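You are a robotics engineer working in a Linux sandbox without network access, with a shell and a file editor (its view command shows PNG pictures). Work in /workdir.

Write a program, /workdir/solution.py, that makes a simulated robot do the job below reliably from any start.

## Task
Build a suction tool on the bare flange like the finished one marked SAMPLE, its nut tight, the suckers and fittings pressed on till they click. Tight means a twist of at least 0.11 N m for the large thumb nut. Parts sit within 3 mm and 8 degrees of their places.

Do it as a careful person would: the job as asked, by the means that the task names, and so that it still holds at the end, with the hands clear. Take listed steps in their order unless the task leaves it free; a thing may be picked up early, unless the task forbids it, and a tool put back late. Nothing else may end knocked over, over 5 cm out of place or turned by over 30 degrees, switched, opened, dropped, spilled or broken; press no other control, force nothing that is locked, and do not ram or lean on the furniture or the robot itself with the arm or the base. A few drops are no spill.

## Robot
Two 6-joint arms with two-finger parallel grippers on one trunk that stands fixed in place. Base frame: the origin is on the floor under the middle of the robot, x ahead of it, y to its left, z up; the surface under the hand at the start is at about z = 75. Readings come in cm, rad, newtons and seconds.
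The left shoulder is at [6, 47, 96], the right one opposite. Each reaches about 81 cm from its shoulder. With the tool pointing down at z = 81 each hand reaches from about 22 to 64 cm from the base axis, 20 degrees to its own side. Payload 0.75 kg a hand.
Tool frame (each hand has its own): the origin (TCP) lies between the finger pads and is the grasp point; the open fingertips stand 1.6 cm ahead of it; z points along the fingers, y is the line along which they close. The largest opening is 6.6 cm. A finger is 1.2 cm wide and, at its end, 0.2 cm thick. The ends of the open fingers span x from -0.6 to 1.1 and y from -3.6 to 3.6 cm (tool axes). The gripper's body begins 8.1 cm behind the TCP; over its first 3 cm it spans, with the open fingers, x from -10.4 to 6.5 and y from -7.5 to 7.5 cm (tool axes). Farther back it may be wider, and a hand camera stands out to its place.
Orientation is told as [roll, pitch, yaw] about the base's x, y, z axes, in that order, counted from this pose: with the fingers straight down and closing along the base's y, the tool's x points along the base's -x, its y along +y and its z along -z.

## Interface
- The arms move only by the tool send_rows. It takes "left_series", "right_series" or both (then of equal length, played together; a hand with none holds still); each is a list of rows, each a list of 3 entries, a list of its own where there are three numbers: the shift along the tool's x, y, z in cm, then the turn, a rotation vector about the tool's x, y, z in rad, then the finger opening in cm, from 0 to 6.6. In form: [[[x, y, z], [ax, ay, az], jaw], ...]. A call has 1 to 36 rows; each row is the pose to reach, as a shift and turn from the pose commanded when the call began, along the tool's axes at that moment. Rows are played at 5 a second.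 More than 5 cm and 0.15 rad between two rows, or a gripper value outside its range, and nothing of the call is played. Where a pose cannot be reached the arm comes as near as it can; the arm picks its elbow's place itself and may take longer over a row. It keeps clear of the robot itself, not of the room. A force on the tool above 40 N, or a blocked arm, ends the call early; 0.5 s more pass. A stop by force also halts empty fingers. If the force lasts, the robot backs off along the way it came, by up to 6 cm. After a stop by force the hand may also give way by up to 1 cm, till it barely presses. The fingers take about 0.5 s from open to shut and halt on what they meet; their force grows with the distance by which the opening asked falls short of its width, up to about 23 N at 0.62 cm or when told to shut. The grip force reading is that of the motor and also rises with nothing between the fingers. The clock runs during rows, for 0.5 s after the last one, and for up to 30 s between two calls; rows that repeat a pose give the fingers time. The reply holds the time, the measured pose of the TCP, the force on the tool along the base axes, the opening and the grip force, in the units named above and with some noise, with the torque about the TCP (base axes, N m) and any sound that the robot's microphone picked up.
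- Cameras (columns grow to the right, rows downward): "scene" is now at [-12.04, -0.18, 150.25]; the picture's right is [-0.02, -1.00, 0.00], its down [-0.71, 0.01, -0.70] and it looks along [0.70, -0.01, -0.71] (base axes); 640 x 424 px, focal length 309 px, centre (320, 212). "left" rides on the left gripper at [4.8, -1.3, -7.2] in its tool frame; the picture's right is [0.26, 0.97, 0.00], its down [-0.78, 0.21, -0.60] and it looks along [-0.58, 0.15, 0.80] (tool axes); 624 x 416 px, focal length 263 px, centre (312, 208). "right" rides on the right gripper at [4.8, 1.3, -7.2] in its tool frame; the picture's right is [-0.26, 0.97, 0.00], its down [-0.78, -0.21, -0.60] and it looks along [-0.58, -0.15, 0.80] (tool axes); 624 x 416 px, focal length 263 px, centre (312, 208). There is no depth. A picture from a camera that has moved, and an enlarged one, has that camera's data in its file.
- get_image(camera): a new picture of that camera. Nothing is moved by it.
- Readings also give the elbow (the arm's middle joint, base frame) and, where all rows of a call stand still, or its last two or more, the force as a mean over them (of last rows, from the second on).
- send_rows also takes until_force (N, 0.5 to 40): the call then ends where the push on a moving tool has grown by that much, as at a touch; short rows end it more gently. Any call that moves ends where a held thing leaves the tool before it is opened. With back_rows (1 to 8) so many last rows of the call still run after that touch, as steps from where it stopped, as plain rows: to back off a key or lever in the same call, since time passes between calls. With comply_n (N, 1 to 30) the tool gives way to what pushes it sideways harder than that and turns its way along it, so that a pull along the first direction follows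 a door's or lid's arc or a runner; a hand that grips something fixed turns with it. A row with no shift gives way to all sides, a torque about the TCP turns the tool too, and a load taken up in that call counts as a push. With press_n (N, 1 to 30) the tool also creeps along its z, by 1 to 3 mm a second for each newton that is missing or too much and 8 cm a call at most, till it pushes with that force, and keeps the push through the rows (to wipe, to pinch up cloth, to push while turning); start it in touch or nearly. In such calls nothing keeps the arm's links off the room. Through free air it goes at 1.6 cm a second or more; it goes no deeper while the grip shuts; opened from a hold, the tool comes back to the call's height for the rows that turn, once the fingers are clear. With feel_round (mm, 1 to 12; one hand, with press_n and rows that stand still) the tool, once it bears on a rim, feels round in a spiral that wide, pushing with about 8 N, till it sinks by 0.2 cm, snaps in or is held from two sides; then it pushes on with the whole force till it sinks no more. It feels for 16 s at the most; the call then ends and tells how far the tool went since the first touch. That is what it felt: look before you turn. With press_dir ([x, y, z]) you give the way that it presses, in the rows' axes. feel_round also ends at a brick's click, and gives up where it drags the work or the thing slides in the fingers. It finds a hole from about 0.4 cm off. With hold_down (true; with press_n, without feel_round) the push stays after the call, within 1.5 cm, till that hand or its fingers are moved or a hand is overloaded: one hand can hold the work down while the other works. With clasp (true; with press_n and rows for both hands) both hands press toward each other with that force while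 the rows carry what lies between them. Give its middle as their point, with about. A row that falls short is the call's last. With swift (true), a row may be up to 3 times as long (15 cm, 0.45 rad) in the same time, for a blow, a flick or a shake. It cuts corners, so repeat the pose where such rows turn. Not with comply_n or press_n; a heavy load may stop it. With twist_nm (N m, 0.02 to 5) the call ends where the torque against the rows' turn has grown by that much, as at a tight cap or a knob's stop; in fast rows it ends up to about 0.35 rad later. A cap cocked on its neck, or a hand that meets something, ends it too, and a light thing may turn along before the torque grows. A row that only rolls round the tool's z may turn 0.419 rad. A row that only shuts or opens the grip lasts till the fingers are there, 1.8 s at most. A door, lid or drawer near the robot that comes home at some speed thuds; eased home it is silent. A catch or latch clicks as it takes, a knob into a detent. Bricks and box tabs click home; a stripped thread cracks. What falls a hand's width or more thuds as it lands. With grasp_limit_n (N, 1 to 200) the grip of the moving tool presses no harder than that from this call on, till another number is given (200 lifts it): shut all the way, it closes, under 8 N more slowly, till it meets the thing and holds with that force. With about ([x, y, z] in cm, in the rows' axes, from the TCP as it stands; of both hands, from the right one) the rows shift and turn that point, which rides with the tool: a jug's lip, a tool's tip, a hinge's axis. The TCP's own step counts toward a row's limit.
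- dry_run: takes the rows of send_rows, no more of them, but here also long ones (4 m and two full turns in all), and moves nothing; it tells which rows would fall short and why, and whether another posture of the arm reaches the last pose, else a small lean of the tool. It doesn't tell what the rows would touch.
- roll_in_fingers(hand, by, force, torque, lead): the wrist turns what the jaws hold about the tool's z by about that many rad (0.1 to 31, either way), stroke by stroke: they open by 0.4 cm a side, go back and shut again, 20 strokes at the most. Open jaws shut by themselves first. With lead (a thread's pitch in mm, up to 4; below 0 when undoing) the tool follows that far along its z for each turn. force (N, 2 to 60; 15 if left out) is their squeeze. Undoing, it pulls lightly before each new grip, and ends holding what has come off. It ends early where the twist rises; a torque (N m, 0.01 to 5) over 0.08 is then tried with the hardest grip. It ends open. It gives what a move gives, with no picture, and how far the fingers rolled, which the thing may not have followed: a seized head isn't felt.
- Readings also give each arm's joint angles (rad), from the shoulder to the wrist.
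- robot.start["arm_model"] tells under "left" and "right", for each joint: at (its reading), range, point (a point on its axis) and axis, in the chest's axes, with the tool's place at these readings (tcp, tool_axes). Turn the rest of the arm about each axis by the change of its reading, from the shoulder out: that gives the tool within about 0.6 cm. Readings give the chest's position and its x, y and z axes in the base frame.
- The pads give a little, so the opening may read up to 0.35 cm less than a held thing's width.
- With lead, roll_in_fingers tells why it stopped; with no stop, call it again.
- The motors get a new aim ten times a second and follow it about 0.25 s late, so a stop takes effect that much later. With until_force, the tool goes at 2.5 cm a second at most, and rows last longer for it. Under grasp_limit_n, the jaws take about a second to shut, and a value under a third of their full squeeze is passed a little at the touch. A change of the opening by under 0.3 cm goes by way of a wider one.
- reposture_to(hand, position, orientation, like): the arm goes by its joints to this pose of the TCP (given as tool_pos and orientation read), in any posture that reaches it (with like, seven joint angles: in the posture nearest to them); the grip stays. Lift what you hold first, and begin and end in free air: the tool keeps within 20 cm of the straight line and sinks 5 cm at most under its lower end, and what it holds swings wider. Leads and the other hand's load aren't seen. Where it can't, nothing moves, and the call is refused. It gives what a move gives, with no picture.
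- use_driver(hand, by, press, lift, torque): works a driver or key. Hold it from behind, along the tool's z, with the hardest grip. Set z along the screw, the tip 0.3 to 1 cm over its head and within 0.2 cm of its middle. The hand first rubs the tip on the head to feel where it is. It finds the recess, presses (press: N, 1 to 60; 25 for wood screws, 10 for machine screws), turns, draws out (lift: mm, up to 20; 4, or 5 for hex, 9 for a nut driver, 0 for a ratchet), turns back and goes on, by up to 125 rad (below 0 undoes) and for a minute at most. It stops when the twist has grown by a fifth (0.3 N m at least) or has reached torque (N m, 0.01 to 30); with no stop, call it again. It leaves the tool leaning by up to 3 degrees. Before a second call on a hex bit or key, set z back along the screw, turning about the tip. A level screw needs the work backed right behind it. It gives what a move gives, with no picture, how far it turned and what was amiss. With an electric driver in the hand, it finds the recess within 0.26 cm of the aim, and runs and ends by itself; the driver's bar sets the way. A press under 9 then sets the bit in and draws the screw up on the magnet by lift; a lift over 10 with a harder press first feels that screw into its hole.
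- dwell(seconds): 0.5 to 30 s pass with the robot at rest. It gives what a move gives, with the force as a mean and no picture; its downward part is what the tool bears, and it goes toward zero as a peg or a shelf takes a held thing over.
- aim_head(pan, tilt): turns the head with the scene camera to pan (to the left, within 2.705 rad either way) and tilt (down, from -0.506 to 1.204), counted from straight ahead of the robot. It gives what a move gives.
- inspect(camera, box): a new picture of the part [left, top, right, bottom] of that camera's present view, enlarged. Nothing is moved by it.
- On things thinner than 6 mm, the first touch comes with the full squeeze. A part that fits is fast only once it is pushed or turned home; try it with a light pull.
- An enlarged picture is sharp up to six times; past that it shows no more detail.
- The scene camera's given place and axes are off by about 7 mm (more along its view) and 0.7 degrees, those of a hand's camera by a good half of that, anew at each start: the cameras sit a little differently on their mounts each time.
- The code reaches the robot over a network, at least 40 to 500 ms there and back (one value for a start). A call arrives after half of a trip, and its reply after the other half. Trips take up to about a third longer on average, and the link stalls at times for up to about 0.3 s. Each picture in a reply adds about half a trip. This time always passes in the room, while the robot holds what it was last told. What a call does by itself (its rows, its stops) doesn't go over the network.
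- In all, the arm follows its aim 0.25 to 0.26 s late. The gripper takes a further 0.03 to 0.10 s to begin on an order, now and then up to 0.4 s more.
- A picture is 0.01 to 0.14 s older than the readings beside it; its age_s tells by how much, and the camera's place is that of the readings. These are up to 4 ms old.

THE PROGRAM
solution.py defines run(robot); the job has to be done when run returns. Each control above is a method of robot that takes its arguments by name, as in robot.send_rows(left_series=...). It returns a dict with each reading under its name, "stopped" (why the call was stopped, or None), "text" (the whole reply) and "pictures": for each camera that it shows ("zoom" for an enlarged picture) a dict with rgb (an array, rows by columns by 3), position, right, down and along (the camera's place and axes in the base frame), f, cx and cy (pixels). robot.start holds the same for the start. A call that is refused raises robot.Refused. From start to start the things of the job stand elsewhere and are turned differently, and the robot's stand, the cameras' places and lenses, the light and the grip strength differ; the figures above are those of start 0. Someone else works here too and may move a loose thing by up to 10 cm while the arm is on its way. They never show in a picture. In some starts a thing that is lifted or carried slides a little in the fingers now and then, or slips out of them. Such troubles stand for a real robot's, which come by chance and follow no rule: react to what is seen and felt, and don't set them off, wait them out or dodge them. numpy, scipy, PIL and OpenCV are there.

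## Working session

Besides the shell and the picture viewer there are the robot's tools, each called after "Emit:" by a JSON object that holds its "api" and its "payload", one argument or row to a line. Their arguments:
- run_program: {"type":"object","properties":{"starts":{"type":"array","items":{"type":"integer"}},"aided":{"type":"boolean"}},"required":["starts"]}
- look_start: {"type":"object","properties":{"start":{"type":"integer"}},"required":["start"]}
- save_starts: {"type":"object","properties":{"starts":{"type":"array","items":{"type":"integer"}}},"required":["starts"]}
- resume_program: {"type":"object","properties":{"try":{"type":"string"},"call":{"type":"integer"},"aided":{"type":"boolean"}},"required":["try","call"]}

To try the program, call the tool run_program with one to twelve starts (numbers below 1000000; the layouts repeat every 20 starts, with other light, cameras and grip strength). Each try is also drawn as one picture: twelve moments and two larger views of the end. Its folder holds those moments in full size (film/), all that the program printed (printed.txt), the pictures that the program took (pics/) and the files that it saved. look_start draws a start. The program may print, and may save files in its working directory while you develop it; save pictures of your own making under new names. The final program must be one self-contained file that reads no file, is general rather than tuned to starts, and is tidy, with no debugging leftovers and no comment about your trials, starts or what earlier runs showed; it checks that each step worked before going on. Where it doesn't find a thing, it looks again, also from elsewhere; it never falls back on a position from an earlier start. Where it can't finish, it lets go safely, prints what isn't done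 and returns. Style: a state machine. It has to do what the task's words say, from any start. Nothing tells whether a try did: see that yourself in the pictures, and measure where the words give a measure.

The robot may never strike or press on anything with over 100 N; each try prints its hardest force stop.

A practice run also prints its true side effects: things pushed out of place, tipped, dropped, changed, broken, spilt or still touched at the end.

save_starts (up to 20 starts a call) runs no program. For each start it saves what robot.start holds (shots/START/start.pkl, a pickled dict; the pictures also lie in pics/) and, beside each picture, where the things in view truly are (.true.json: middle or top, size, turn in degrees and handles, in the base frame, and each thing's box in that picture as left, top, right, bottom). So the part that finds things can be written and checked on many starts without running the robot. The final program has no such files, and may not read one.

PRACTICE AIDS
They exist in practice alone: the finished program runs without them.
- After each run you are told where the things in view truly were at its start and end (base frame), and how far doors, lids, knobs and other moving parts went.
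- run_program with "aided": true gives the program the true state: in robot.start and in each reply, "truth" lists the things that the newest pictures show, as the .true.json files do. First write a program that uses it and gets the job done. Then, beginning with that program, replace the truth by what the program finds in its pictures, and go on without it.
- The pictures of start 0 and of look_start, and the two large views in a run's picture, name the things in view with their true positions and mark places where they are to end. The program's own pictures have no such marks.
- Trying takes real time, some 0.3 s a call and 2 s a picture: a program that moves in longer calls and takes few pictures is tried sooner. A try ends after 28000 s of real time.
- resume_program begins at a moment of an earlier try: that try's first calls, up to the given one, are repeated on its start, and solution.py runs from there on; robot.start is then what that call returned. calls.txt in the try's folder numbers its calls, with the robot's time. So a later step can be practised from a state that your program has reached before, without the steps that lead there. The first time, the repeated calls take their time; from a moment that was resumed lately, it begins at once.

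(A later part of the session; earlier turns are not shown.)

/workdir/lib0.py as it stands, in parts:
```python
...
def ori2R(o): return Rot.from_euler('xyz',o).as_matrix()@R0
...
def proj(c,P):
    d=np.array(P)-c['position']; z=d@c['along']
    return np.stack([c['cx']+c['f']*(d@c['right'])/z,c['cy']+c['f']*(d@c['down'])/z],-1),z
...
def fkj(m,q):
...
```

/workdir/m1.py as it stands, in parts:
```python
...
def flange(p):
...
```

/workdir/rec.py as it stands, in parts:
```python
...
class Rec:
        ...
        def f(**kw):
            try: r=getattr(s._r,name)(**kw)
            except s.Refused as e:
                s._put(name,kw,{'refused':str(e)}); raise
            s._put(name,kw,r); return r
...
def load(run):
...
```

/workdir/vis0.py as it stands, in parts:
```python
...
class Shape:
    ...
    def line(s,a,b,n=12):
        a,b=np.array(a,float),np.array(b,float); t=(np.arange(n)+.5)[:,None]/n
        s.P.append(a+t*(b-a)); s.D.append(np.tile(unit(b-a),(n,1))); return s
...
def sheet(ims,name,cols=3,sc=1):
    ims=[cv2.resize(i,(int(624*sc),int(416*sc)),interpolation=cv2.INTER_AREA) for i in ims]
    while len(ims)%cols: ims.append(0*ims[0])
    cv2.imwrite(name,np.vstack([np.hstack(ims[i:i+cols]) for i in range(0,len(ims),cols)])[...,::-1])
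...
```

Emit:
{"api": "run_program", "payload": {
  "starts": [6,7],
  "aided": true
}}

```text
start 6: the program ran to its end; ended at 87 s after 93 calls; force stops 0; side effects: none; picture: runs/007_start6/film.png
truly, at the start (base frame, cm): bare tool flange middle [28.6, 2.7, 78.9], turned 7.0 degrees; red collar middle [44.9, 17.5, 76.2], turned -3.0 degrees; black cross arm middle [34.8, 25.9, 76.6], turned 91.0 degrees; white cross arm middle [33.3, -18.2, 76.1], turned 107.0 degrees; large thumb nut middle [37.1, -6.2, 75.7], turned 130.0 degrees; black hose fitting middle [31.6, -6.7, 76.2], turned -137.0 degrees; brass silencer middle [43.1, -22.4, 76.3], turned -169.0 degrees; blue sucker middle [42.2, 26.2, 76.1], turned 33.0 degrees; blue sucker middle [25.6, 17.1, 76.1], turned 77.0 degrees; blue sucker middle [45.7, 2.9, 76.1], turned -61.0 degrees; blue sucker middle [40.6, 5.8, 76.1], turned 105.0 degrees; small wooden holder middle [44.5, -12.0, 75.5], turned -90.0 degrees; short test block middle [55.0, -20.0, 78.7], turned -93.0 degrees; middle test block middle [63.0, -18.5, 79.5], turned -88.0 degrees
truly, at the end (base frame, cm): bare tool flange middle [28.6, 2.7, 78.9], turned 7.0 degrees; red collar middle [44.9, 17.5, 76.2], turned -3.0 degrees; black cross arm middle [34.8, 25.9, 76.6], turned 91.0 degrees; white cross arm middle [33.3, -18.2, 76.1], turned 107.0 degrees; large thumb nut middle [37.1, -6.2, 75.7], turned 130.0 degrees; black hose fitting middle [31.6, -6.7, 76.2], turned -137.0 degrees; brass silencer middle [43.1, -22.4, 76.3], turned -169.0 degrees; blue sucker middle [42.2, 26.2, 76.1], turned 33.0 degrees; blue sucker middle [25.6, 17.1, 76.1], turned 77.0 degrees; blue sucker middle [45.7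, 2.9, 76.1], turned -61.0 degrees; blue sucker middle [40.6, 5.8, 76.1], turned 105.0 degrees; small wooden holder middle [44.5, -12.0, 75.5], turned -90.0 degrees; usb stick middle [51.4, -51.7, 75.4], turned -20.0 degrees; short test block middle [55.0, -20.0, 78.7], turned -93.0 degrees; speed dial middle [64.2, -40.3, 80.4], turned to 70.0 degrees (shut 0.0, open 70.0); probe button middle [64.1, -36.0, 79.8], slid to -0.0 (shut 0.0, open 0.3)
truly, parts that move: speed dial turns from 0 (shut) to 70 (open) degrees: 70 at the start, 70 to 70 on the way, 70 at the end; probe button slides from 0 (shut) to 3 (open) mm: -0 at the start, -0 to -0 on the way, -0 at the end; down button slides from 0 (shut) to 3 (open) mm: -0 at the start, -0 to -0 on the way, -0 at the end; parts scale tare button slides from 0 (shut) to 2 (open) mm: -0 at the start, -0 to -0 on the way, -0 at the end

start 7: the program ran to its end; ended at 91 s after 93 calls; force stops 0; side effects: none; picture: runs/007_start7/film.png
truly, at the start (base frame, cm): bare tool flange middle [36.7, 2.4, 78.9], turned 92.0 degrees; red collar middle [27.3, 3.2, 76.2], turned 134.0 degrees; black cross arm middle [28.1, 16.3, 76.6], turned -103.0 degrees; white cross arm middle [27.4, -20.1, 76.1], turned 59.0 degrees; large thumb nut middle [46.9, -26.1, 75.7], turned 141.0 degrees; black hose fitting middle [35.8, -18.6, 76.2], turned -72.0 degrees; brass silencer middle [44.1, 3.5, 76.3], turned 63.0 degrees; blue sucker middle [52.4, 5.8, 76.1], turned 130.0 degrees; blue sucker middle [37.2, 14.8, 76.1], turned -80.0 degrees; blue sucker middle [37.4, -9.3, 76.1], turned 35.0 degrees; blue sucker middle [45.8, -4.0, 76.1], turned 74.0 degrees; small wooden holder middle [44.5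, -17.0, 75.5], turned -90.0 degrees; short test block middle [55.0, -25.0, 78.7], turned -93.0 degrees; middle test block middle [63.0, -23.5, 79.5], turned -88.0 degrees; power switch middle [64.2, -33.2, 79.8], turned to 20.0 degrees (shut 0.0, open 20.0)
truly, at the end (base frame, cm): bare tool flange middle [36.7, 2.4, 78.9], turned 92.0 degrees; red collar middle [27.3, 3.2, 76.2], turned 134.0 degrees; black cross arm middle [28.1, 16.3, 76.6], turned -103.0 degrees; white cross arm middle [27.4, -20.1, 76.1], turned 59.0 degrees; large thumb nut middle [46.9, -26.1, 75.7], turned 141.0 degrees; black hose fitting middle [35.8, -18.6, 76.2], turned -72.0 degrees; brass silencer middle [44.1, 3.5, 76.3], turned 63.0 degrees; blue sucker middle [52.4, 5.8, 76.1], turned 130.0 degrees; blue sucker middle [37.2, 14.8, 76.1], turned -80.0 degrees; blue sucker middle [37.4, -9.3, 76.1], turned 35.0 degrees; blue sucker middle [45.8, -4.0, 76.1], turned 74.0 degrees; small wooden holder middle [44.5, -17.0, 75.5], turned -90.0 degrees; short test block middle [55.0, -25.0, 78.7], turned -93.0 degrees; usb stick middle [51.4, -56.7, 75.4], turned -20.0 degrees; down button middle [63.7, -37.7, 79.8], slid to -0.0 (shut 0.0, open 0.3); probe button middle [64.1, -41.0, 79.8], slid to -0.0 (shut 0.0, open 0.3)
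truly, parts that move: power switch turns from 0 (shut) to 20 (open) degrees: 20 at the start, 20 to 20 on the way, 20 at the end; down button slides from 0 (shut) to 3 (open) mm: -0 at the start, -0 to -0 on the way, -0 at the end; probe button slides from 0 (shut) to 3 (open) mm: -0 at the start, -0 to -0 on the way, -0 at the end; parts scale tare button slides from 0 (shut) to 2 (open) mm: -0 at the start, -0 to -0 on the way, -0 at the end
```

```bash
cd /workdir; python3 - <<'E'
from rec import *
im=np.full((4*300,6*300,3),255,np.uint8)
for ri,run in enumerate(sorted(glob.glob('runs/007*'))):
    L=load(run)
    if ri==0:
        for n,kw,r in L:
            if n=='dry_run': print(r['text'],[k for k in r])
    N=[kw for n,kw,r in L if n=='note']
    for pi in(0,1):
        M=[x for x in N if x['pi']==pi]; qc=np.array([x['qc'] for x in M]); qr=np.array([x['qr'] for x in M]); qj=np.array([x['qj'] for x in M]); q0=qc[-1]
        for c,j in enumerate([0,1,3,4,5,6]):
            o=np.array([c*300+150,(ri*2+pi)*300+150])
            for g in range(-2,3):
                cv2.line(im,tuple(o+[g*50,-140]),tuple(o+[g*50,140]),(200,200,200) if g else(0,0,0)); cv2.line(im,tuple(o+[-140,g*50]),tuple(o+[140,g*50]),(200,200,200) if g else(0,0,0))
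            for q,col in((qj,(0,160,0)),(qr,(0,0,255))):
                p=(o+np.c_[qc[:,j]-q0[j],-(q[:,j]-q0[j])]*5000).astype(np.int32); cv2.polylines(im,[p],False,col)
cv2.imwrite('v/a.png',im)
E
```

```text
every row is in reach ['stopped', 'text', 'every row is in reach', 'truth', 'pictures']
left hand would fall short: row 1 (row 1: the arm is stretched; short by 33.9 cm and 0.0 rad; no clear posture reaches the last pose from here) ['stopped', 'text', 'left hand would fall short', 'truth', 'pictures']
```

View /workdir/v/a.png

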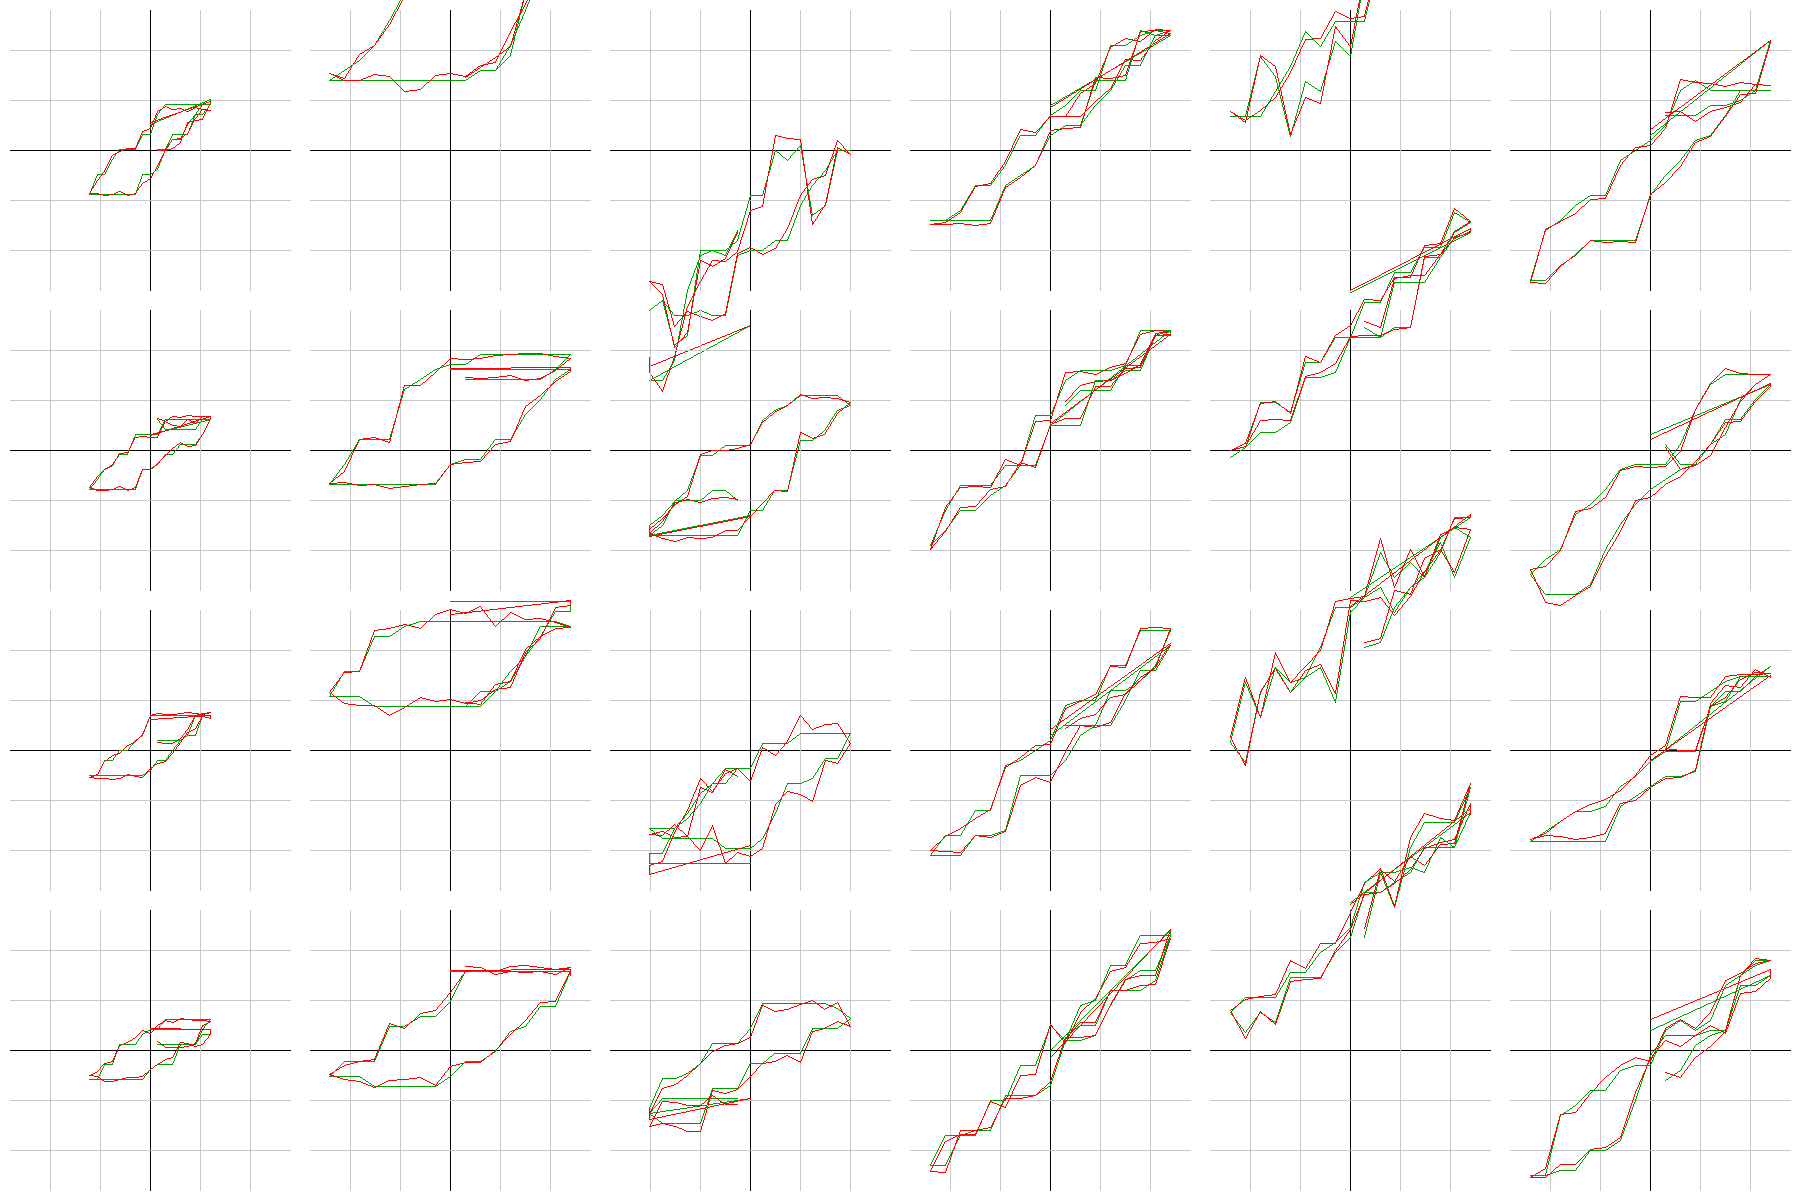

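```bash
cd /workdir; python3 - <<'E'
from rec import *
from lib0 import *
np.set_printoptions(precision=3,suppress=True,linewidth=200)
for ri,run in enumerate(sorted(glob.glob('runs/007*'))):
    L=load(run); m=L[0][2]['arm_model']['left']
    N=[(kw,L[i-1][2]) for i,(n,kw,r) in enumerate(L) if n=='note']
    for pi in(0,1):
        M=[x for x in N if x[0]['pi']==pi]
        e=np.array([x['qc']-x['qr'] for x,r in M])
        tau=np.array([fkj(m,x['qr'])[1].T@np.r_[np.array(r['left_force'])/100,r['left_wrist_torque']] for x,r in M])
        J=[0,1,3,4,5,6]
        print(run,pi,'k',np.array([np.polyfit(e[:,j],tau[:,j],1)[0] for j in J]),'corr',np.array([np.corrcoef(e[:,j],tau[:,j])[0,1] for j in J]),'\n   tau lo',np.percentile(tau,10,0)[J],'hi',np.percentile(tau,90,0)[J],'mean e',e.mean(0)[J])
        if pi==1:
            for x,r in M[-6:-1]: print(r['left_tool_pos'],r['left_orientation'],r['left_force'])
E
```

```text
runs/007_start6 0 k [-34.061  31.298 -52.861 -33.374 -66.147 -10.086] corr [-0.426  0.349 -0.17  -0.68  -0.169 -0.737] 
   tau lo [-0.547 -0.971 -2.796 -0.257 -2.71  -0.102] hi [0.29  1.647 3.207 0.162 2.636 0.08 ] mean e [ 0.    -0.022  0.019 -0.003 -0.027  0.003]
runs/007_start6 1 k [ -23.546    6.209 -212.856  -39.195  132.508  -16.682] corr [-0.432  0.185 -0.878 -0.715  0.439 -0.872] 
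   tau lo [-0.303 -0.105 -2.027 -0.255 -1.37  -0.109] hi [0.188 0.748 2.242 0.225 1.251 0.135] mean e [ 0.001 -0.004  0.003 -0.004 -0.022  0.007]
[32.28, 15.04, 85.79] [-0.016, 0.044, -0.782] [-3.5, 5.7, 0.6]
[32.2, 14.93, 85.77] [-0.016, 0.045, -0.782] [-2.4, 5.0, 1.2]
[32.19, 14.91, 85.77] [-0.016, 0.045, -0.782] [-3.1, 4.5, 0.1]
[32.19, 14.9, 85.77] [-0.016, 0.045, -0.782] [-2.5, 4.0, 1.3]
[32.2, 14.89, 85.77] [-0.016, 0.045, -0.782] [-3.1, 3.6, 0.6]
runs/007_start7 0 k [ -34.184   40.165 -197.077  -20.937   49.279   -8.637] corr [-0.444  0.439 -0.667 -0.485  0.127 -0.663] 
   tau lo [-0.472 -1.272 -2.856 -0.268 -2.599 -0.078] hi [0.412 1.827 3.388 0.192 2.701 0.076] mean e [ 0.    -0.015  0.007  0.    -0.024  0.004]
runs/007_start7 1 k [ -25.595    9.333 -240.08   -35.816   89.263  -10.142] corr [-0.453  0.288 -0.88  -0.645  0.263 -0.694] 
   tau lo [-0.412 -0.072 -2.356 -0.264 -1.548 -0.095] hi [0.285 0.674 2.431 0.199 1.365 0.097] mean e [ 0.001 -0.003  0.001  0.001 -0.026  0.004]
[32.34, 15.31, 85.81] [-0.009, 0.045, -0.782] [-3.1, 5.5, 0.7]
[32.14, 15.17, 85.69] [-0.016, 0.054, -0.777] [-4.1, 5.7, 0.0]
[32.14, 15.15, 85.7] [-0.016, 0.052, -0.776] [-4.2, 4.6, 0.3]
[32.14, 15.13, 85.7] [-0.016, 0.052, -0.776] [-3.3, 5.0, -0.6]
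[32.15, 15.1, 85.71] [-0.016, 0.052, -0.776] [-3.8, 5.4, 0.4]
```

```bash
mkdir -p /workdir/src; cd /workdir; cat > src/a_geometry.py <<'E'
"""Builds the suction tool on the bare flange.

The parts are found by colour in the head camera and measured by fitting the edges of their
shapes in the hand cameras. Each arm first calibrates itself on its own fingers and on the
flange. A state machine then fetches, seats and checks one part after the other.
Lengths are in cm, angles in rad, poses are 4 x 4 matrices.
"""
from dataclasses import dataclass
from enum import Enum, auto
from functools import cached_property, lru_cache

import cv2
import numpy as np
from scipy.optimize import least_squares
from scipy.spatial import ConvexHull
from scipy.spatial.transform import Rotation

BENCH = 75.0
UP = np.array([0.0, 0.0, 1.0])


# ---------------------------------------------------------------- geometry

def pose(position=(0, 0, 0), axes=None):
    out = np.eye(4)
    out[:3, 3] = position
    if axes is not None:
        out[:3, :3] = axes
    return out


def rot(vector):
    return cv2.Rodrigues(np.array(vector, float))[0]


def rotvec(axes):
    return Rotation.from_matrix(axes).as_rotvec()


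def inv(frame):
    return pose(-frame[:3, :3].T @ frame[:3, 3], frame[:3, :3].T)


def apply(frame, points):
    return np.asarray(points, float) @ frame[:3, :3].T + frame[:3, 3]


def norm(vectors):
    return np.linalg.norm(vectors, axis=-1)


def unit(vectors):
    return vectors / np.maximum(norm(vectors), 1e-12)[..., None]


def wrap(angle):
    return (angle + np.pi) % (2 * np.pi) - np.pi


def bearing(vector):
    return np.arctan2(vector[1], vector[0])


def level(angle):
    """The horizontal unit vector with this bearing."""
    return np.array([np.cos(angle), np.sin(angle), 0.0])


def shifted(frame, by):
    return pose(frame[:3, 3] + by, frame[:3, :3])


def on_bench(position, yaw=0.0):
    return pose([position[0], position[1], BENCH], rot(yaw * UP))


def step(six):
    """The pose for a shift and a rotation vector."""
    return pose(six[:3], rot(six[3:6]))


def swing(start, end):
    """The shortest rotation that takes one unit vector to another."""
    axis = np.cross(start, end)
    return rot(unit(axis) * np.arctan2(norm(axis), start @ end))


def tilt(frame):
    return np.arccos(np.clip(frame[2, 2], -1, 1))


def rectangle(half_x, half_y):
    return np.array([[half_x, half_y], [-half_x, half_y], [-half_x, -half_y], [half_x, -half_y]])


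def polygon(radius, corners, at=(0, 0)):
    angles = np.arange(corners) * 2 * np.pi / corners
    return radius * np.c_[np.cos(angles), np.sin(angles)] + at


def lifted(outline, z):
    return np.c_[outline, np.full(len(outline), z)]


E
cat > src/b_shapes.py <<'E'
# ---------------------------------------------------------------- shapes

class Shape:
    """Sample points on the edges of a body, and the convex solids that it is made of."""

    def __init__(self):
        self.points, self.tangents, self.cones, self.solids = [], [], [], []

    def line(self, start, end, spacing=0.25):
        start, end = np.array(start, float), np.array(end, float)
        count = max(2, round(norm(end - start) / spacing))
        self.points.append(start + (np.arange(count)[:, None] + 0.5) / count * (end - start))
        self.tangents.append(np.tile(unit(end - start), (count, 1)))
        return self

    def outline(self, corners, z, spacing=0.25):
        corners = lifted(corners, z)
        for start, end in zip(corners, np.roll(corners, -1, 0)):
            self.line(start, end, spacing)
        return self

    def circle(self, radius, z, at=(0, 0)):
        ring = polygon(1.0, round(10 + 35 * radius))
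        self.points.append(lifted(radius * ring + at, z))
        self.tangents.append(lifted(ring[:, ::-1] * [-1, 1], 0))
        return self

    def solid(self, lower, z_lower, upper, z_upper):
        self.solids.append(np.vstack([lifted(lower, z_lower), lifted(upper, z_upper)]))
        return self

    def prism(self, corners, bottom, top, spacing=0.25):
        self.outline(corners, top, spacing).outline(corners, bottom, 2 * spacing)
        for corner in corners:
            self.line([*corner, bottom], [*corner, top], spacing)
        return self.solid(corners, bottom, corners, top)

    def lathe(self, profile, rims, at=(0, 0)):
        """A turned body with a profile of (radius, z); rims lists the corners that show as edges."""
        for index in rims:
            self.circle(*profile[index], at)
        for (r0, z0), (r1, z1) in zip(profile, profile[1:]):
            if z1 > z0:
                self.cones.append((np.array(at, float), r0, z0, r1, z1))
                self.solid(polygon(r0, 20, at), z0, polygon(r1, 20, at), z1)
        return self

    def add(self, other, frame):
        """Takes in another shape that stands upright at this frame."""
        self.points += [apply(frame, points) for points in other.points]
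        self.tangents += [tangents @ frame[:3, :3].T for tangents in other.tangents]
        self.solids += [apply(frame, corners) for corners in other.solids]
        self.cones += [(apply(frame, [*at, 0])[:2], r0, z0 + frame[2, 3], r1, z1 + frame[2, 3])
                       for at, r0, z0, r1, z1 in other.cones]
        return self

    def edges(self, eye):
        """Edge points and their tangents, with the turned bodies' outlines as seen from eye."""
        sides = Shape()
        for at, r0, z0, r1, z1 in self.cones:
            toward = eye[:2] - at
            cosine = (r0 + (r1 - r0) * (eye[2] - z0) / (z1 - z0)) / max(norm(toward), 1e-6)
            if abs(cosine) < 0.95:
                for sign in (1, -1):
                    out = level(bearing(toward) + sign * np.arccos(cosine))[:2]
                    sides.line([*(at + r0 * out), z0], [*(at + r1 * out), z1], 0.15)
        return np.vstack(self.points + sides.points), np.vstack(self.tangents + sides.tangents)

    @cached_property
    def faces(self):
        return [np.unique(ConvexHull(corners).equations.round(6), axis=0) for corners in self.solids]

    @cached_property
    def corners(self):
        return np.vstack(self.solids)

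    def hides(self, eye, points, margin=-0.005):
        """Which of the points lie behind the body, grown by margin."""
        hidden = np.zeros(len(points), bool)
        for faces in self.faces:
            rate = (points - eye) @ faces[:, :3].T
            rate[abs(rate) < 1e-9] = 1e-9
            crossing = (margin - faces[:, :3] @ eye - faces[:, 3]) / rate
            enters = np.where(rate < 0, crossing, 0).max(1)
            hidden |= enters < np.where(rate > 0, crossing, 1).min(1).clip(max=1)
        return hidden

    def distance(self, points):
        """A lower bound of each point's distance from the body; below zero inside it."""
        return np.min([(points @ faces[:, :3].T + faces[:, 3]).max(-1) for faces in self.faces], 0)


PLATE = rectangle(5.2, 4.6)
PLATE_TOP, POST_TOP, STUD_TOP = 1.5, 5.86, 7.66
AIR_IN, VENT = (-3.6, -3.0), (3.6, -3.0)
PIN_SPAN = 5.6


def flange_shape():
    shape = Shape().outline(PLATE, PLATE_TOP - 0.01).outline(PLATE, 0.55, 0.8)
    shape.solid(PLATE, 0, PLATE, PLATE_TOP - 0.01).outline(PLATE, 0.01, 0.8)
    for corner in PLATE:
        shape.line([*corner, 0], [*corner, PLATE_TOP])
    post, crown = rectangle(0.8, 0.55), rectangle(0.65, 0.4)
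    shape.prism(post, PLATE_TOP, 5.7).outline(crown, POST_TOP).solid(post, 5.7, crown, POST_TOP)
    shape.lathe([(0.395, POST_TOP), (0.395, 7.42), (0.3, STUD_TOP)], [2])
    shape.circle(0.543, PLATE_TOP, AIR_IN).circle(0.386, PLATE_TOP, VENT)
    for screw in ((-4.0, 3.4), (4.0, 3.4)):
        shape.circle(0.387, 1.53, screw).circle(0.2, 1.55, screw)
    return shape


def cross_arm_shape(hole, shoulder):
    shape = Shape().prism(rectangle(6.8, 1.3), 0.01, 0.99).outline(rectangle(*hole), 1.0, 0.15)
    for at in ((-PIN_SPAN, 0), (PIN_SPAN, 0)):
        shape.prism(polygon(0.64, 6, at), 1.0, shoulder)
        shape.lathe([(0.3, shoulder), (0.3, shoulder + 0.68), (0.2, shoulder + 0.8)], [0, 1, 2], at)
    return shape


@lru_cache(maxsize=64)
def finger_shape(opening):
    """Both fingers in the tool frame."""
    shape = Shape()
    for sign in (1, -1):
        def placed(points, sign=sign):
            return (np.array(points) + [0, opening / 2, 0]) * [1, sign, 1]

        def slab(x_back, x_front, y_inner, y_outer, z):
            return [[x, y, z] for x in (x_back, x_front) for y in (y_inner, y_outer)]

        shape.line(*placed([[0.852, 0.427, 1.317], [1.67, 1.933, -2.5]]), 0.15)
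        shape.line(*placed([[0.83, 0.01, 1.52], [-0.151, 0.01, 1.526]]), 0.07)
        shape.line(*placed([[-0.151, 0.01, 1.526], [-2.153, 0.568, -4.0]]), 0.2)
        waist = slab(-2.15, 1.9, 0.57, 2.75, -4.0)
        shape.solids.append(placed(slab(-0.15, 0.88, 0.0, 0.15, 1.53) + waist))
        shape.solids.append(placed(waist + slab(-2.5, 2.5, 0.7, 2.9, -5.2) + slab(-2.5, 2.5, 0.7, 2.9, -6.0)
                                   + slab(-2.5, 1.6, 0.9, 2.9, -8.1)))
    return shape


E
cat > src/c_vision.py <<'E'
# ---------------------------------------------------------------- measuring in pictures

class Picture:
    """A picture with its camera's pose, and the (shape, pose) pairs that block its view."""

    DIRECTIONS = 8

    def __init__(self, shot, frame=None, blockers=()):
        self.rgb = np.ascontiguousarray(shot["rgb"], np.uint8)
        self.size = np.array(self.rgb.shape[1::-1])
        self.focal = shot["f"]
        self.centre = np.array([shot["cx"], shot["cy"]]) - 0.5
        self.frame = self.given_frame(shot) if frame is None else frame
        self.blockers = list(blockers)

    @staticmethod
    def given_frame(shot):
        axes = np.array([shot["right"], shot["down"], shot["along"]]).T
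        return pose(shot["position"], Rotation.from_matrix(axes).as_matrix())

    @property
    def eye(self):
        return self.frame[:3, 3]

    def project(self, points):
        local = (np.asarray(points) - self.eye) @ self.frame[:3, :3]
        return self.centre + self.focal * local[..., :2] / np.maximum(local[..., 2:], 0.01)

    def at_height(self, pixels, z):
        """Where the rays through these pixels meet the level z."""
        flat = (np.asarray(pixels, float) - self.centre) / self.focal
        rays = np.concatenate([flat, np.ones_like(flat[..., :1])], -1) @ self.frame[:3, :3].T
        return self.eye + rays * (z - self.eye[2]) / np.minimum(rays[..., 2:], -1e-3)

    def shows(self, pixels, border=3):
        return ((pixels > border) & (pixels < self.size - 1 - border)).all(-1)

    def blocked(self, points):
        hidden = np.zeros(len(points), bool)
        for shape, frame in self.blockers:
            back = inv(frame)
            hidden |= shape.hides(apply(back, self.eye), apply(back, points), 0.08)
        return hidden

    @cached_property
    def tones(self):
        """Brightness and two colour differences, on a scale that evens out the light."""
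        root = np.sqrt(cv2.GaussianBlur(self.rgb.astype(np.float32), (0, 0), 0.9) + 8)
        return cv2.transform(root, np.float32([[0.4, 0.4, 0.4], [1, -1, 0], [0.5, 0.5, -1]]))

    @cached_property
    def edge_distances(self):
        """For each direction, every pixel's distance from the nearest edge that faces that way."""
        smooth = cv2.GaussianBlur(self.tones, (0, 0), 0.8)
        dx, dy = cv2.Sobel(smooth, -1, 1, 0) / 8, cv2.Sobel(smooth, -1, 0, 1) / 8
        xx, xy, yy = (dx * dx).sum(2), (dx * dy).sum(2), (dy * dy).sum(2)
        angle, strength = 0.5 * np.arctan2(2 * xy, xx - yy), np.sqrt(xx + yy)
        strength *= 100 / max(0.045, 2.2 * np.median(strength))
        edges = cv2.Canny(np.int16(strength * np.cos(angle)), np.int16(strength * np.sin(angle)),
                          100, 200, L2gradient=True) > 0
        maps = []
        for index in range(self.DIRECTIONS):
            facing = np.cos(2 * (angle - index * np.pi / self.DIRECTIONS)) > 0.75
            maps.append(cv2.distanceTransform(np.uint8(~(edges & facing)), cv2.DIST_L2, 3))
        return np.pad(np.minimum(maps, 999), ((0, 0), (1, 1), (1, 1)), constant_values=999)

    def edge_distance(self, pixels, normals):
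        direction = np.rint(np.arctan2(normals[..., 1], normals[..., 0]) * self.DIRECTIONS / np.pi)
        at = np.clip(np.rint(pixels) + 1, 0, self.size + 1).astype(int)
        return self.edge_distances[direction.astype(int) % self.DIRECTIONS, at[..., 1], at[..., 0]]

    def trace(self, points, tangents):
        """The pixels of edge points and the edges' normals there."""
        pixels = self.project(points)
        along = unit(self.project(points + 0.01 * tangents) - pixels)
        return pixels, along[..., ::-1] * [1, -1]

    def visible_edges(self, shape, frame):
        """The edge points and tangents in view, in the shape's own frame."""
        eye = apply(inv(frame), self.eye)
        points, tangents = shape.edges(eye)
        placed = apply(frame, points)
        seen = self.shows(self.project(placed)) & ~shape.hides(eye, points) & ~self.blocked(placed)
        return points[seen], tangents[seen]

    def edge_offsets(self, pixels, normals, reach):
        """How far along each normal the likeliest edge lies, and how much it can be trusted."""
        offsets = np.arange(-reach - 1.5, reach + 1.6, 0.5)
        across = pixels[:, None] + offsets[:, None] * normals[:, None]
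        along = (normals[:, ::-1] * [1, -1])[:, None]
        profile = sum(cv2.remap(self.tones, np.float32(across + side * along), None, cv2.INTER_LINEAR,
                                borderMode=cv2.BORDER_REPLICATE) for side in range(-2, 3)) / 5
        slope = norm(profile[:, 2:] - profile[:, :-2])
        before, here, after, offsets = slope[:, :-2], slope[:, 1:-1], slope[:, 2:], offsets[2:-2]
        trust = np.where((here >= before) & (here > after), np.clip((here - 0.06) / 0.25, 0, 1), 0)
        best = np.arange(len(pixels)), (trust * np.exp(-(offsets / reach) ** 2 * 1.4)).argmax(1)
        fine = (before - after)[best] / (4 * (before - 2 * here + after)[best] - 1e-9)
        return offsets[best[1]] + fine.clip(-0.5, 0.5), trust[best]


@dataclass
class Fit:
    frame: np.ndarray
    matched: float  # how many of the shape's edge points lie on edges of the pictures
    seen: int       # how many are in view

    @property
    def share(self):
        return self.matched / max(self.seen, 30)


def moved(frame, pivot, six):
    return pivot @ step(six) @ inv(pivot) @ frame


def rough_fits(picture, shape, frame, pivot, spread, count):
    """A few distinct offsets from the frame at which the shape's edges lie near the picture's."""
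    points, tangents = picture.visible_edges(shape, frame)
    if len(points) < 12:
        return []
    chance = np.random.default_rng(0)
    chosen = chance.permutation(len(points))[:110]
    local = inv(pivot) @ frame
    points, tangents = apply(local, points[chosen]), tangents[chosen] @ local[:3, :3].T

    def traced(offsets):
        turns = (pivot[:3, :3] @ Rotation.from_rotvec(offsets[:, 3:]).as_matrix()).transpose(0, 2, 1)
        return picture.trace(points @ turns + apply(pivot, offsets[:, :3])[:, None], tangents @ turns)

    pixels = traced(np.vstack([np.zeros(6), np.diag(spread) * 0.01]))[0]
    rates = (pixels[1:] - pixels[0]).reshape(6, -1) / 0.01
    metric = rates @ rates.T / len(points)
    blur = max(2.5, 0.3 * np.sqrt(np.linalg.eigvalsh(metric)[-1]))
    trials = np.vstack([np.zeros(6), chance.normal(size=(1200, 6)) * 1.2])
    while True:
        nearness = 1 / (1 + (picture.edge_distance(*traced(trials * spread)) / blur) ** 2)
        ranked = trials[np.argsort(0.003 * (trials ** 2).sum(1) - nearness.mean(1))]
        leaders = []
        while len(ranked) and len(leaders) < 10:
            leaders.append(ranked[0])
            apart = ranked - ranked[0]
            ranked = ranked[((apart @ metric) * apart).sum(1) > (1.2 * blur) ** 2]
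        if blur <= 2.5:
            return [leader * spread for leader in leaders[:count]]
        scatter = np.linalg.cholesky(np.linalg.inv(metric / (0.7 * blur) ** 2 + 2 * np.eye(6)))
        parents = np.array(leaders)[(chance.random(500) ** 2 * len(leaders)).astype(int)]
        trials = np.vstack([leaders, parents + chance.normal(size=(500, 6)) @ scatter.T])
        blur *= 0.65


def fine_fit(pictures, shape, frame, pivot, spread, six):
    """Draws the shape onto the nearest edges, starting at the offset six."""
    for index, reach in enumerate((7, 5, 4, 3, 2, 2)):
        current = moved(frame, pivot, six)
        if index % 3 == 0:
            samples = [(picture, *picture.visible_edges(shape, current)) for picture in pictures]
            samples = [sample for sample in samples if len(sample[1])]
            if not samples:
                return Fit(current, 0, 0)
        nudged = [moved(frame, pivot, six + 1e-4 * axis) for axis in np.eye(6)]
        rows = []
        for picture, points, tangents in samples:
            pixels, normals = picture.trace(apply(current, points), tangents @ current[:3, :3].T)
            rates = [((picture.project(apply(other, points)) - pixels) * normals).sum(1) / 1e-4 for other in nudged]
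            rows.append(np.column_stack([*rates, *picture.edge_offsets(pixels, normals, reach)]))
        rows = np.vstack(rows)
        rates, offsets, trust = rows[:, :6], rows[:, 6], rows[:, 7]
        prior, change = 3 / np.square(spread), np.zeros(6)
        for width in reach * np.array([0.9, 0.7, 0.55, 0.45]):
            weighted = rates.T * (trust / (1 + ((offsets - rates @ change) / width) ** 2) ** 2)
            change = np.linalg.solve(weighted @ rates + np.diag(prior), weighted @ offsets - prior * six)
        six = six + change
    current = moved(frame, pivot, six)
    near = np.concatenate([
        picture.edge_distance(*picture.trace(apply(current, points), tangents @ current[:3, :3].T)) < 2.5
        for picture, points, tangents in samples])
    matched = (near / (1 + ((offsets - rates @ change) / 1.5) ** 2)).sum()
    return Fit(current, matched - 0.3 * np.square(six / spread).sum(), len(near))


def fit(pictures, shape, frame, spread, pivot=None, starts=3):
    """Finds the shape near a frame that is known to within spread (shifts, turns) about pivot."""
    spread = np.array(spread, float)
    if pivot is None:
        pivot = pose(frame[:3, 3])
    offsets = [np.zeros(6)] + (rough_fits(pictures[0], shape, frame, pivot, spread, starts) if starts else [])
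    return max((fine_fit(pictures, shape, frame, pivot, spread, six) for six in offsets), key=lambda f: f.share)


E
cat > build.sh <<'E'
#!/bin/bash
cd /workdir; cat src/*.py > core.py
E
chmod +x build.sh; ./build.sh
cat > dbg.py <<'E'
import numpy as np,cv2
from vis0 import sheet
np.set_printoptions(precision=2,suppress=True,linewidth=200)
def overlay(p,shape,frame,im=None,col=(255,0,255)):
    im=p.rgb.copy() if im is None else im
    pts,_=p.visible_edges(shape,frame)
    for q in p.project(pts@frame[:3,:3].T+frame[:3,3]): cv2.circle(im,tuple((q*16).round().astype(int)),12,col,-1,cv2.LINE_AA,4)
    return im
def solids(p,shape,frame,im,col=(0,255,0)):
    for s in shape.solids:
        q=p.project(s@frame[:3,:3].T+frame[:3,3]).clip(-3000,3000).astype(np.int32); cv2.polylines(im,[cv2.convexHull(q)],True,col)
    return im
E
cat > t2.py <<'E'
from core import *
from dbg import *
import rec,glob,pickle,time
from lib0 import ori2R
VT,Ts,truth,meta,Q,par=pickle.load(open('/tmp/fl.pkl','rb'))
FL=flange_shape(); rng=np.random.default_rng(1); i=0; ims=[]; res=[]
out=Shape(); f=finger_shape(6.6); out.points,out.tangents=f.points,f.tangents
for run in sorted(glob.glob('runs/006*')):
    L=rec.load(run); M={}
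    for n,kw,r in L:
        if n=='send_rows': last=r
        if n=='get_image':
            s=kw['camera']; Tt=pose(last[s+'_tool_pos'],ori2R(last[s+'_orientation']))
            p=Picture(r['pictures'][s]); p.frame=inv(Tt)@p.frame
            if i%17 in(0,2,5):
                F=fit([p],out,np.eye(4),[.4,.4,.4,.004,.004,.004]); M[s]=F.frame
                print(run,s,inv(F.frame)[:3,3],np.degrees(rotvec(F.frame[:3,:3].T)),round(F.share,2))
                if i%34==0: ims.append(solids(p,f,F.frame,overlay(p,out,F.frame)))
        if n=='inspect':
            p=Picture(r['pictures']['zoom'],None,[(f,Tt@M[s])]); t=time.time()
            T0=truth[i]@step(np.r_[rng.normal(size=2)*1.,0,0,0,rng.normal()*.03])
            F=fit([p],FL,T0,[1.2,1.2,.6,.05,.05,.07],pose(T0[:3,3]+2*UP))
            d=inv(Ts[i])@F.frame; res.append((i,Q[i],F.share,F.seen,norm(apply(d,[0,0,4])-[0,0,4]),np.degrees(norm(rotvec(d[:3,:3]))),time.time()-t))
            if res[-1][4]>.1 and len(ims)<12: ims.append(overlay(p,FL,F.frame)); print(np.array(res[-1]))
            i+=1
res=np.array(res); print(np.percentile(res,[5,25,50,75,95],axis=0))
sheet(ims,'v/a.png',4,.75)
E
OMP_NUM_THREADS=1 python3 t2.py
```

```text
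runs/006_start1 left [ 0.08 -0.01 -0.27] [ 0.05 -0.07 -0.32] 0.96
runs/006_start1 left [-0.12  0.02 -0.39] [ 0.07 -0.06 -0.27] 0.96
runs/006_start1 left [ 0.02  0.03 -0.29] [ 0.05 -0.14 -0.13] 0.83
runs/006_start1 right [-0.12  0.1  -0.17] [-0.04 -0.03  0.14] 0.98
runs/006_start1 right [-0.31  0.1  -0.2 ] [-0.02 -0.14  0.1 ] 0.97
runs/006_start1 right [-0.14  0.11 -0.13] [-0.02 -0.22  0.05] 0.93
[ 32.     0.7    0.91 394.     0.15   0.18   0.16]
runs/006_start11 left [ 0.2  -0.03 -0.23] [ 0.05  0.11 -0.  ] 0.93
runs/006_start11 left [ 0.02 -0.02 -0.18] [-0.01  0.08 -0.01] 0.92
runs/006_start11 left [ 0.16 -0.07 -0.29] [-0.05 -0.04  0.05] 0.95
runs/006_start11 right [-0.82 -0.25  0.06] [-0.04 -0.19  0.07] 0.96
runs/006_start11 right [-0.96 -0.27  0.1 ] [ 0.04 -0.23  0.02] 0.96
[ 54.     0.47   0.87 379.     0.51   2.67   0.17]
[ 55.     0.43   0.89 360.     0.33   4.22   0.17]
runs/006_start11 right [-0.85 -0.3   0.13] [-0.01 -0.26  0.06] 0.95
runs/006_start6 left [ 0.02  0.24 -0.21] [ 0.25  0.03 -0.65] 0.9
runs/006_start6 left [-0.17  0.24 -0.14] [ 0.21 -0.04 -0.41] 0.84
runs/006_start6 left [ 0.01  0.25 -0.13] [ 0.18 -0.07 -0.16] 0.73
[ 80.     0.64   0.9  414.     0.17   0.15   0.21]
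runs/006_start6 right [-0.24 -0.4   0.74] [-0.08 -0.1   0.21] 0.96
[ 86.     0.5    0.9  427.     0.4    3.56   0.19]
runs/006_start6 right [-0.4  -0.42  0.7 ] [-0.04 -0.19  0.2 ] 0.94
runs/006_start6 right [-0.18 -0.42  0.69] [-0.03 -0.18  0.2 ] 0.93
runs/006_start7 left [ 0.17  0.1  -0.22] [-0.08 -0.01 -0.06] 0.98
[102.     0.79   0.83 378.     0.11   0.14   0.19]
runs/006_start7 left [-0.05  0.1  -0.25] [-0.11 -0.08  0.03] 0.99
runs/006_start7 left [ 0.1   0.07 -0.21] [-0.09 -0.06 -0.01] 0.97
[108.     0.75   0.81 455.     0.13   0.09   0.16]
[113.     0.59   0.88 454.     0.39   3.72   0.16]
runs/006_start7 right [-0.08 -0.4   0.4 ] [-0.   -0.09  0.15] 0.96
runs/006_start7 right [-0.26 -0.4   0.31] [-0.03 -0.15  0.17] 0.94
runs/006_start7 right [-0.15 -0.39  0.43] [-0.11 -0.14  0.17] 0.95
[[  6.75   0.62   0.8  306.5    0.     0.03   0.16]
 [ 33.75   0.78   0.84 386.     0.01   0.06   0.16]
 [ 67.5    0.84   0.86 418.     0.02   0.08   0.17]
 [101.25   0.88   0.89 439.25   0.03   0.13   0.18]
 [128.25   0.93   0.91 472.25   0.12   0.28   0.21]]
```

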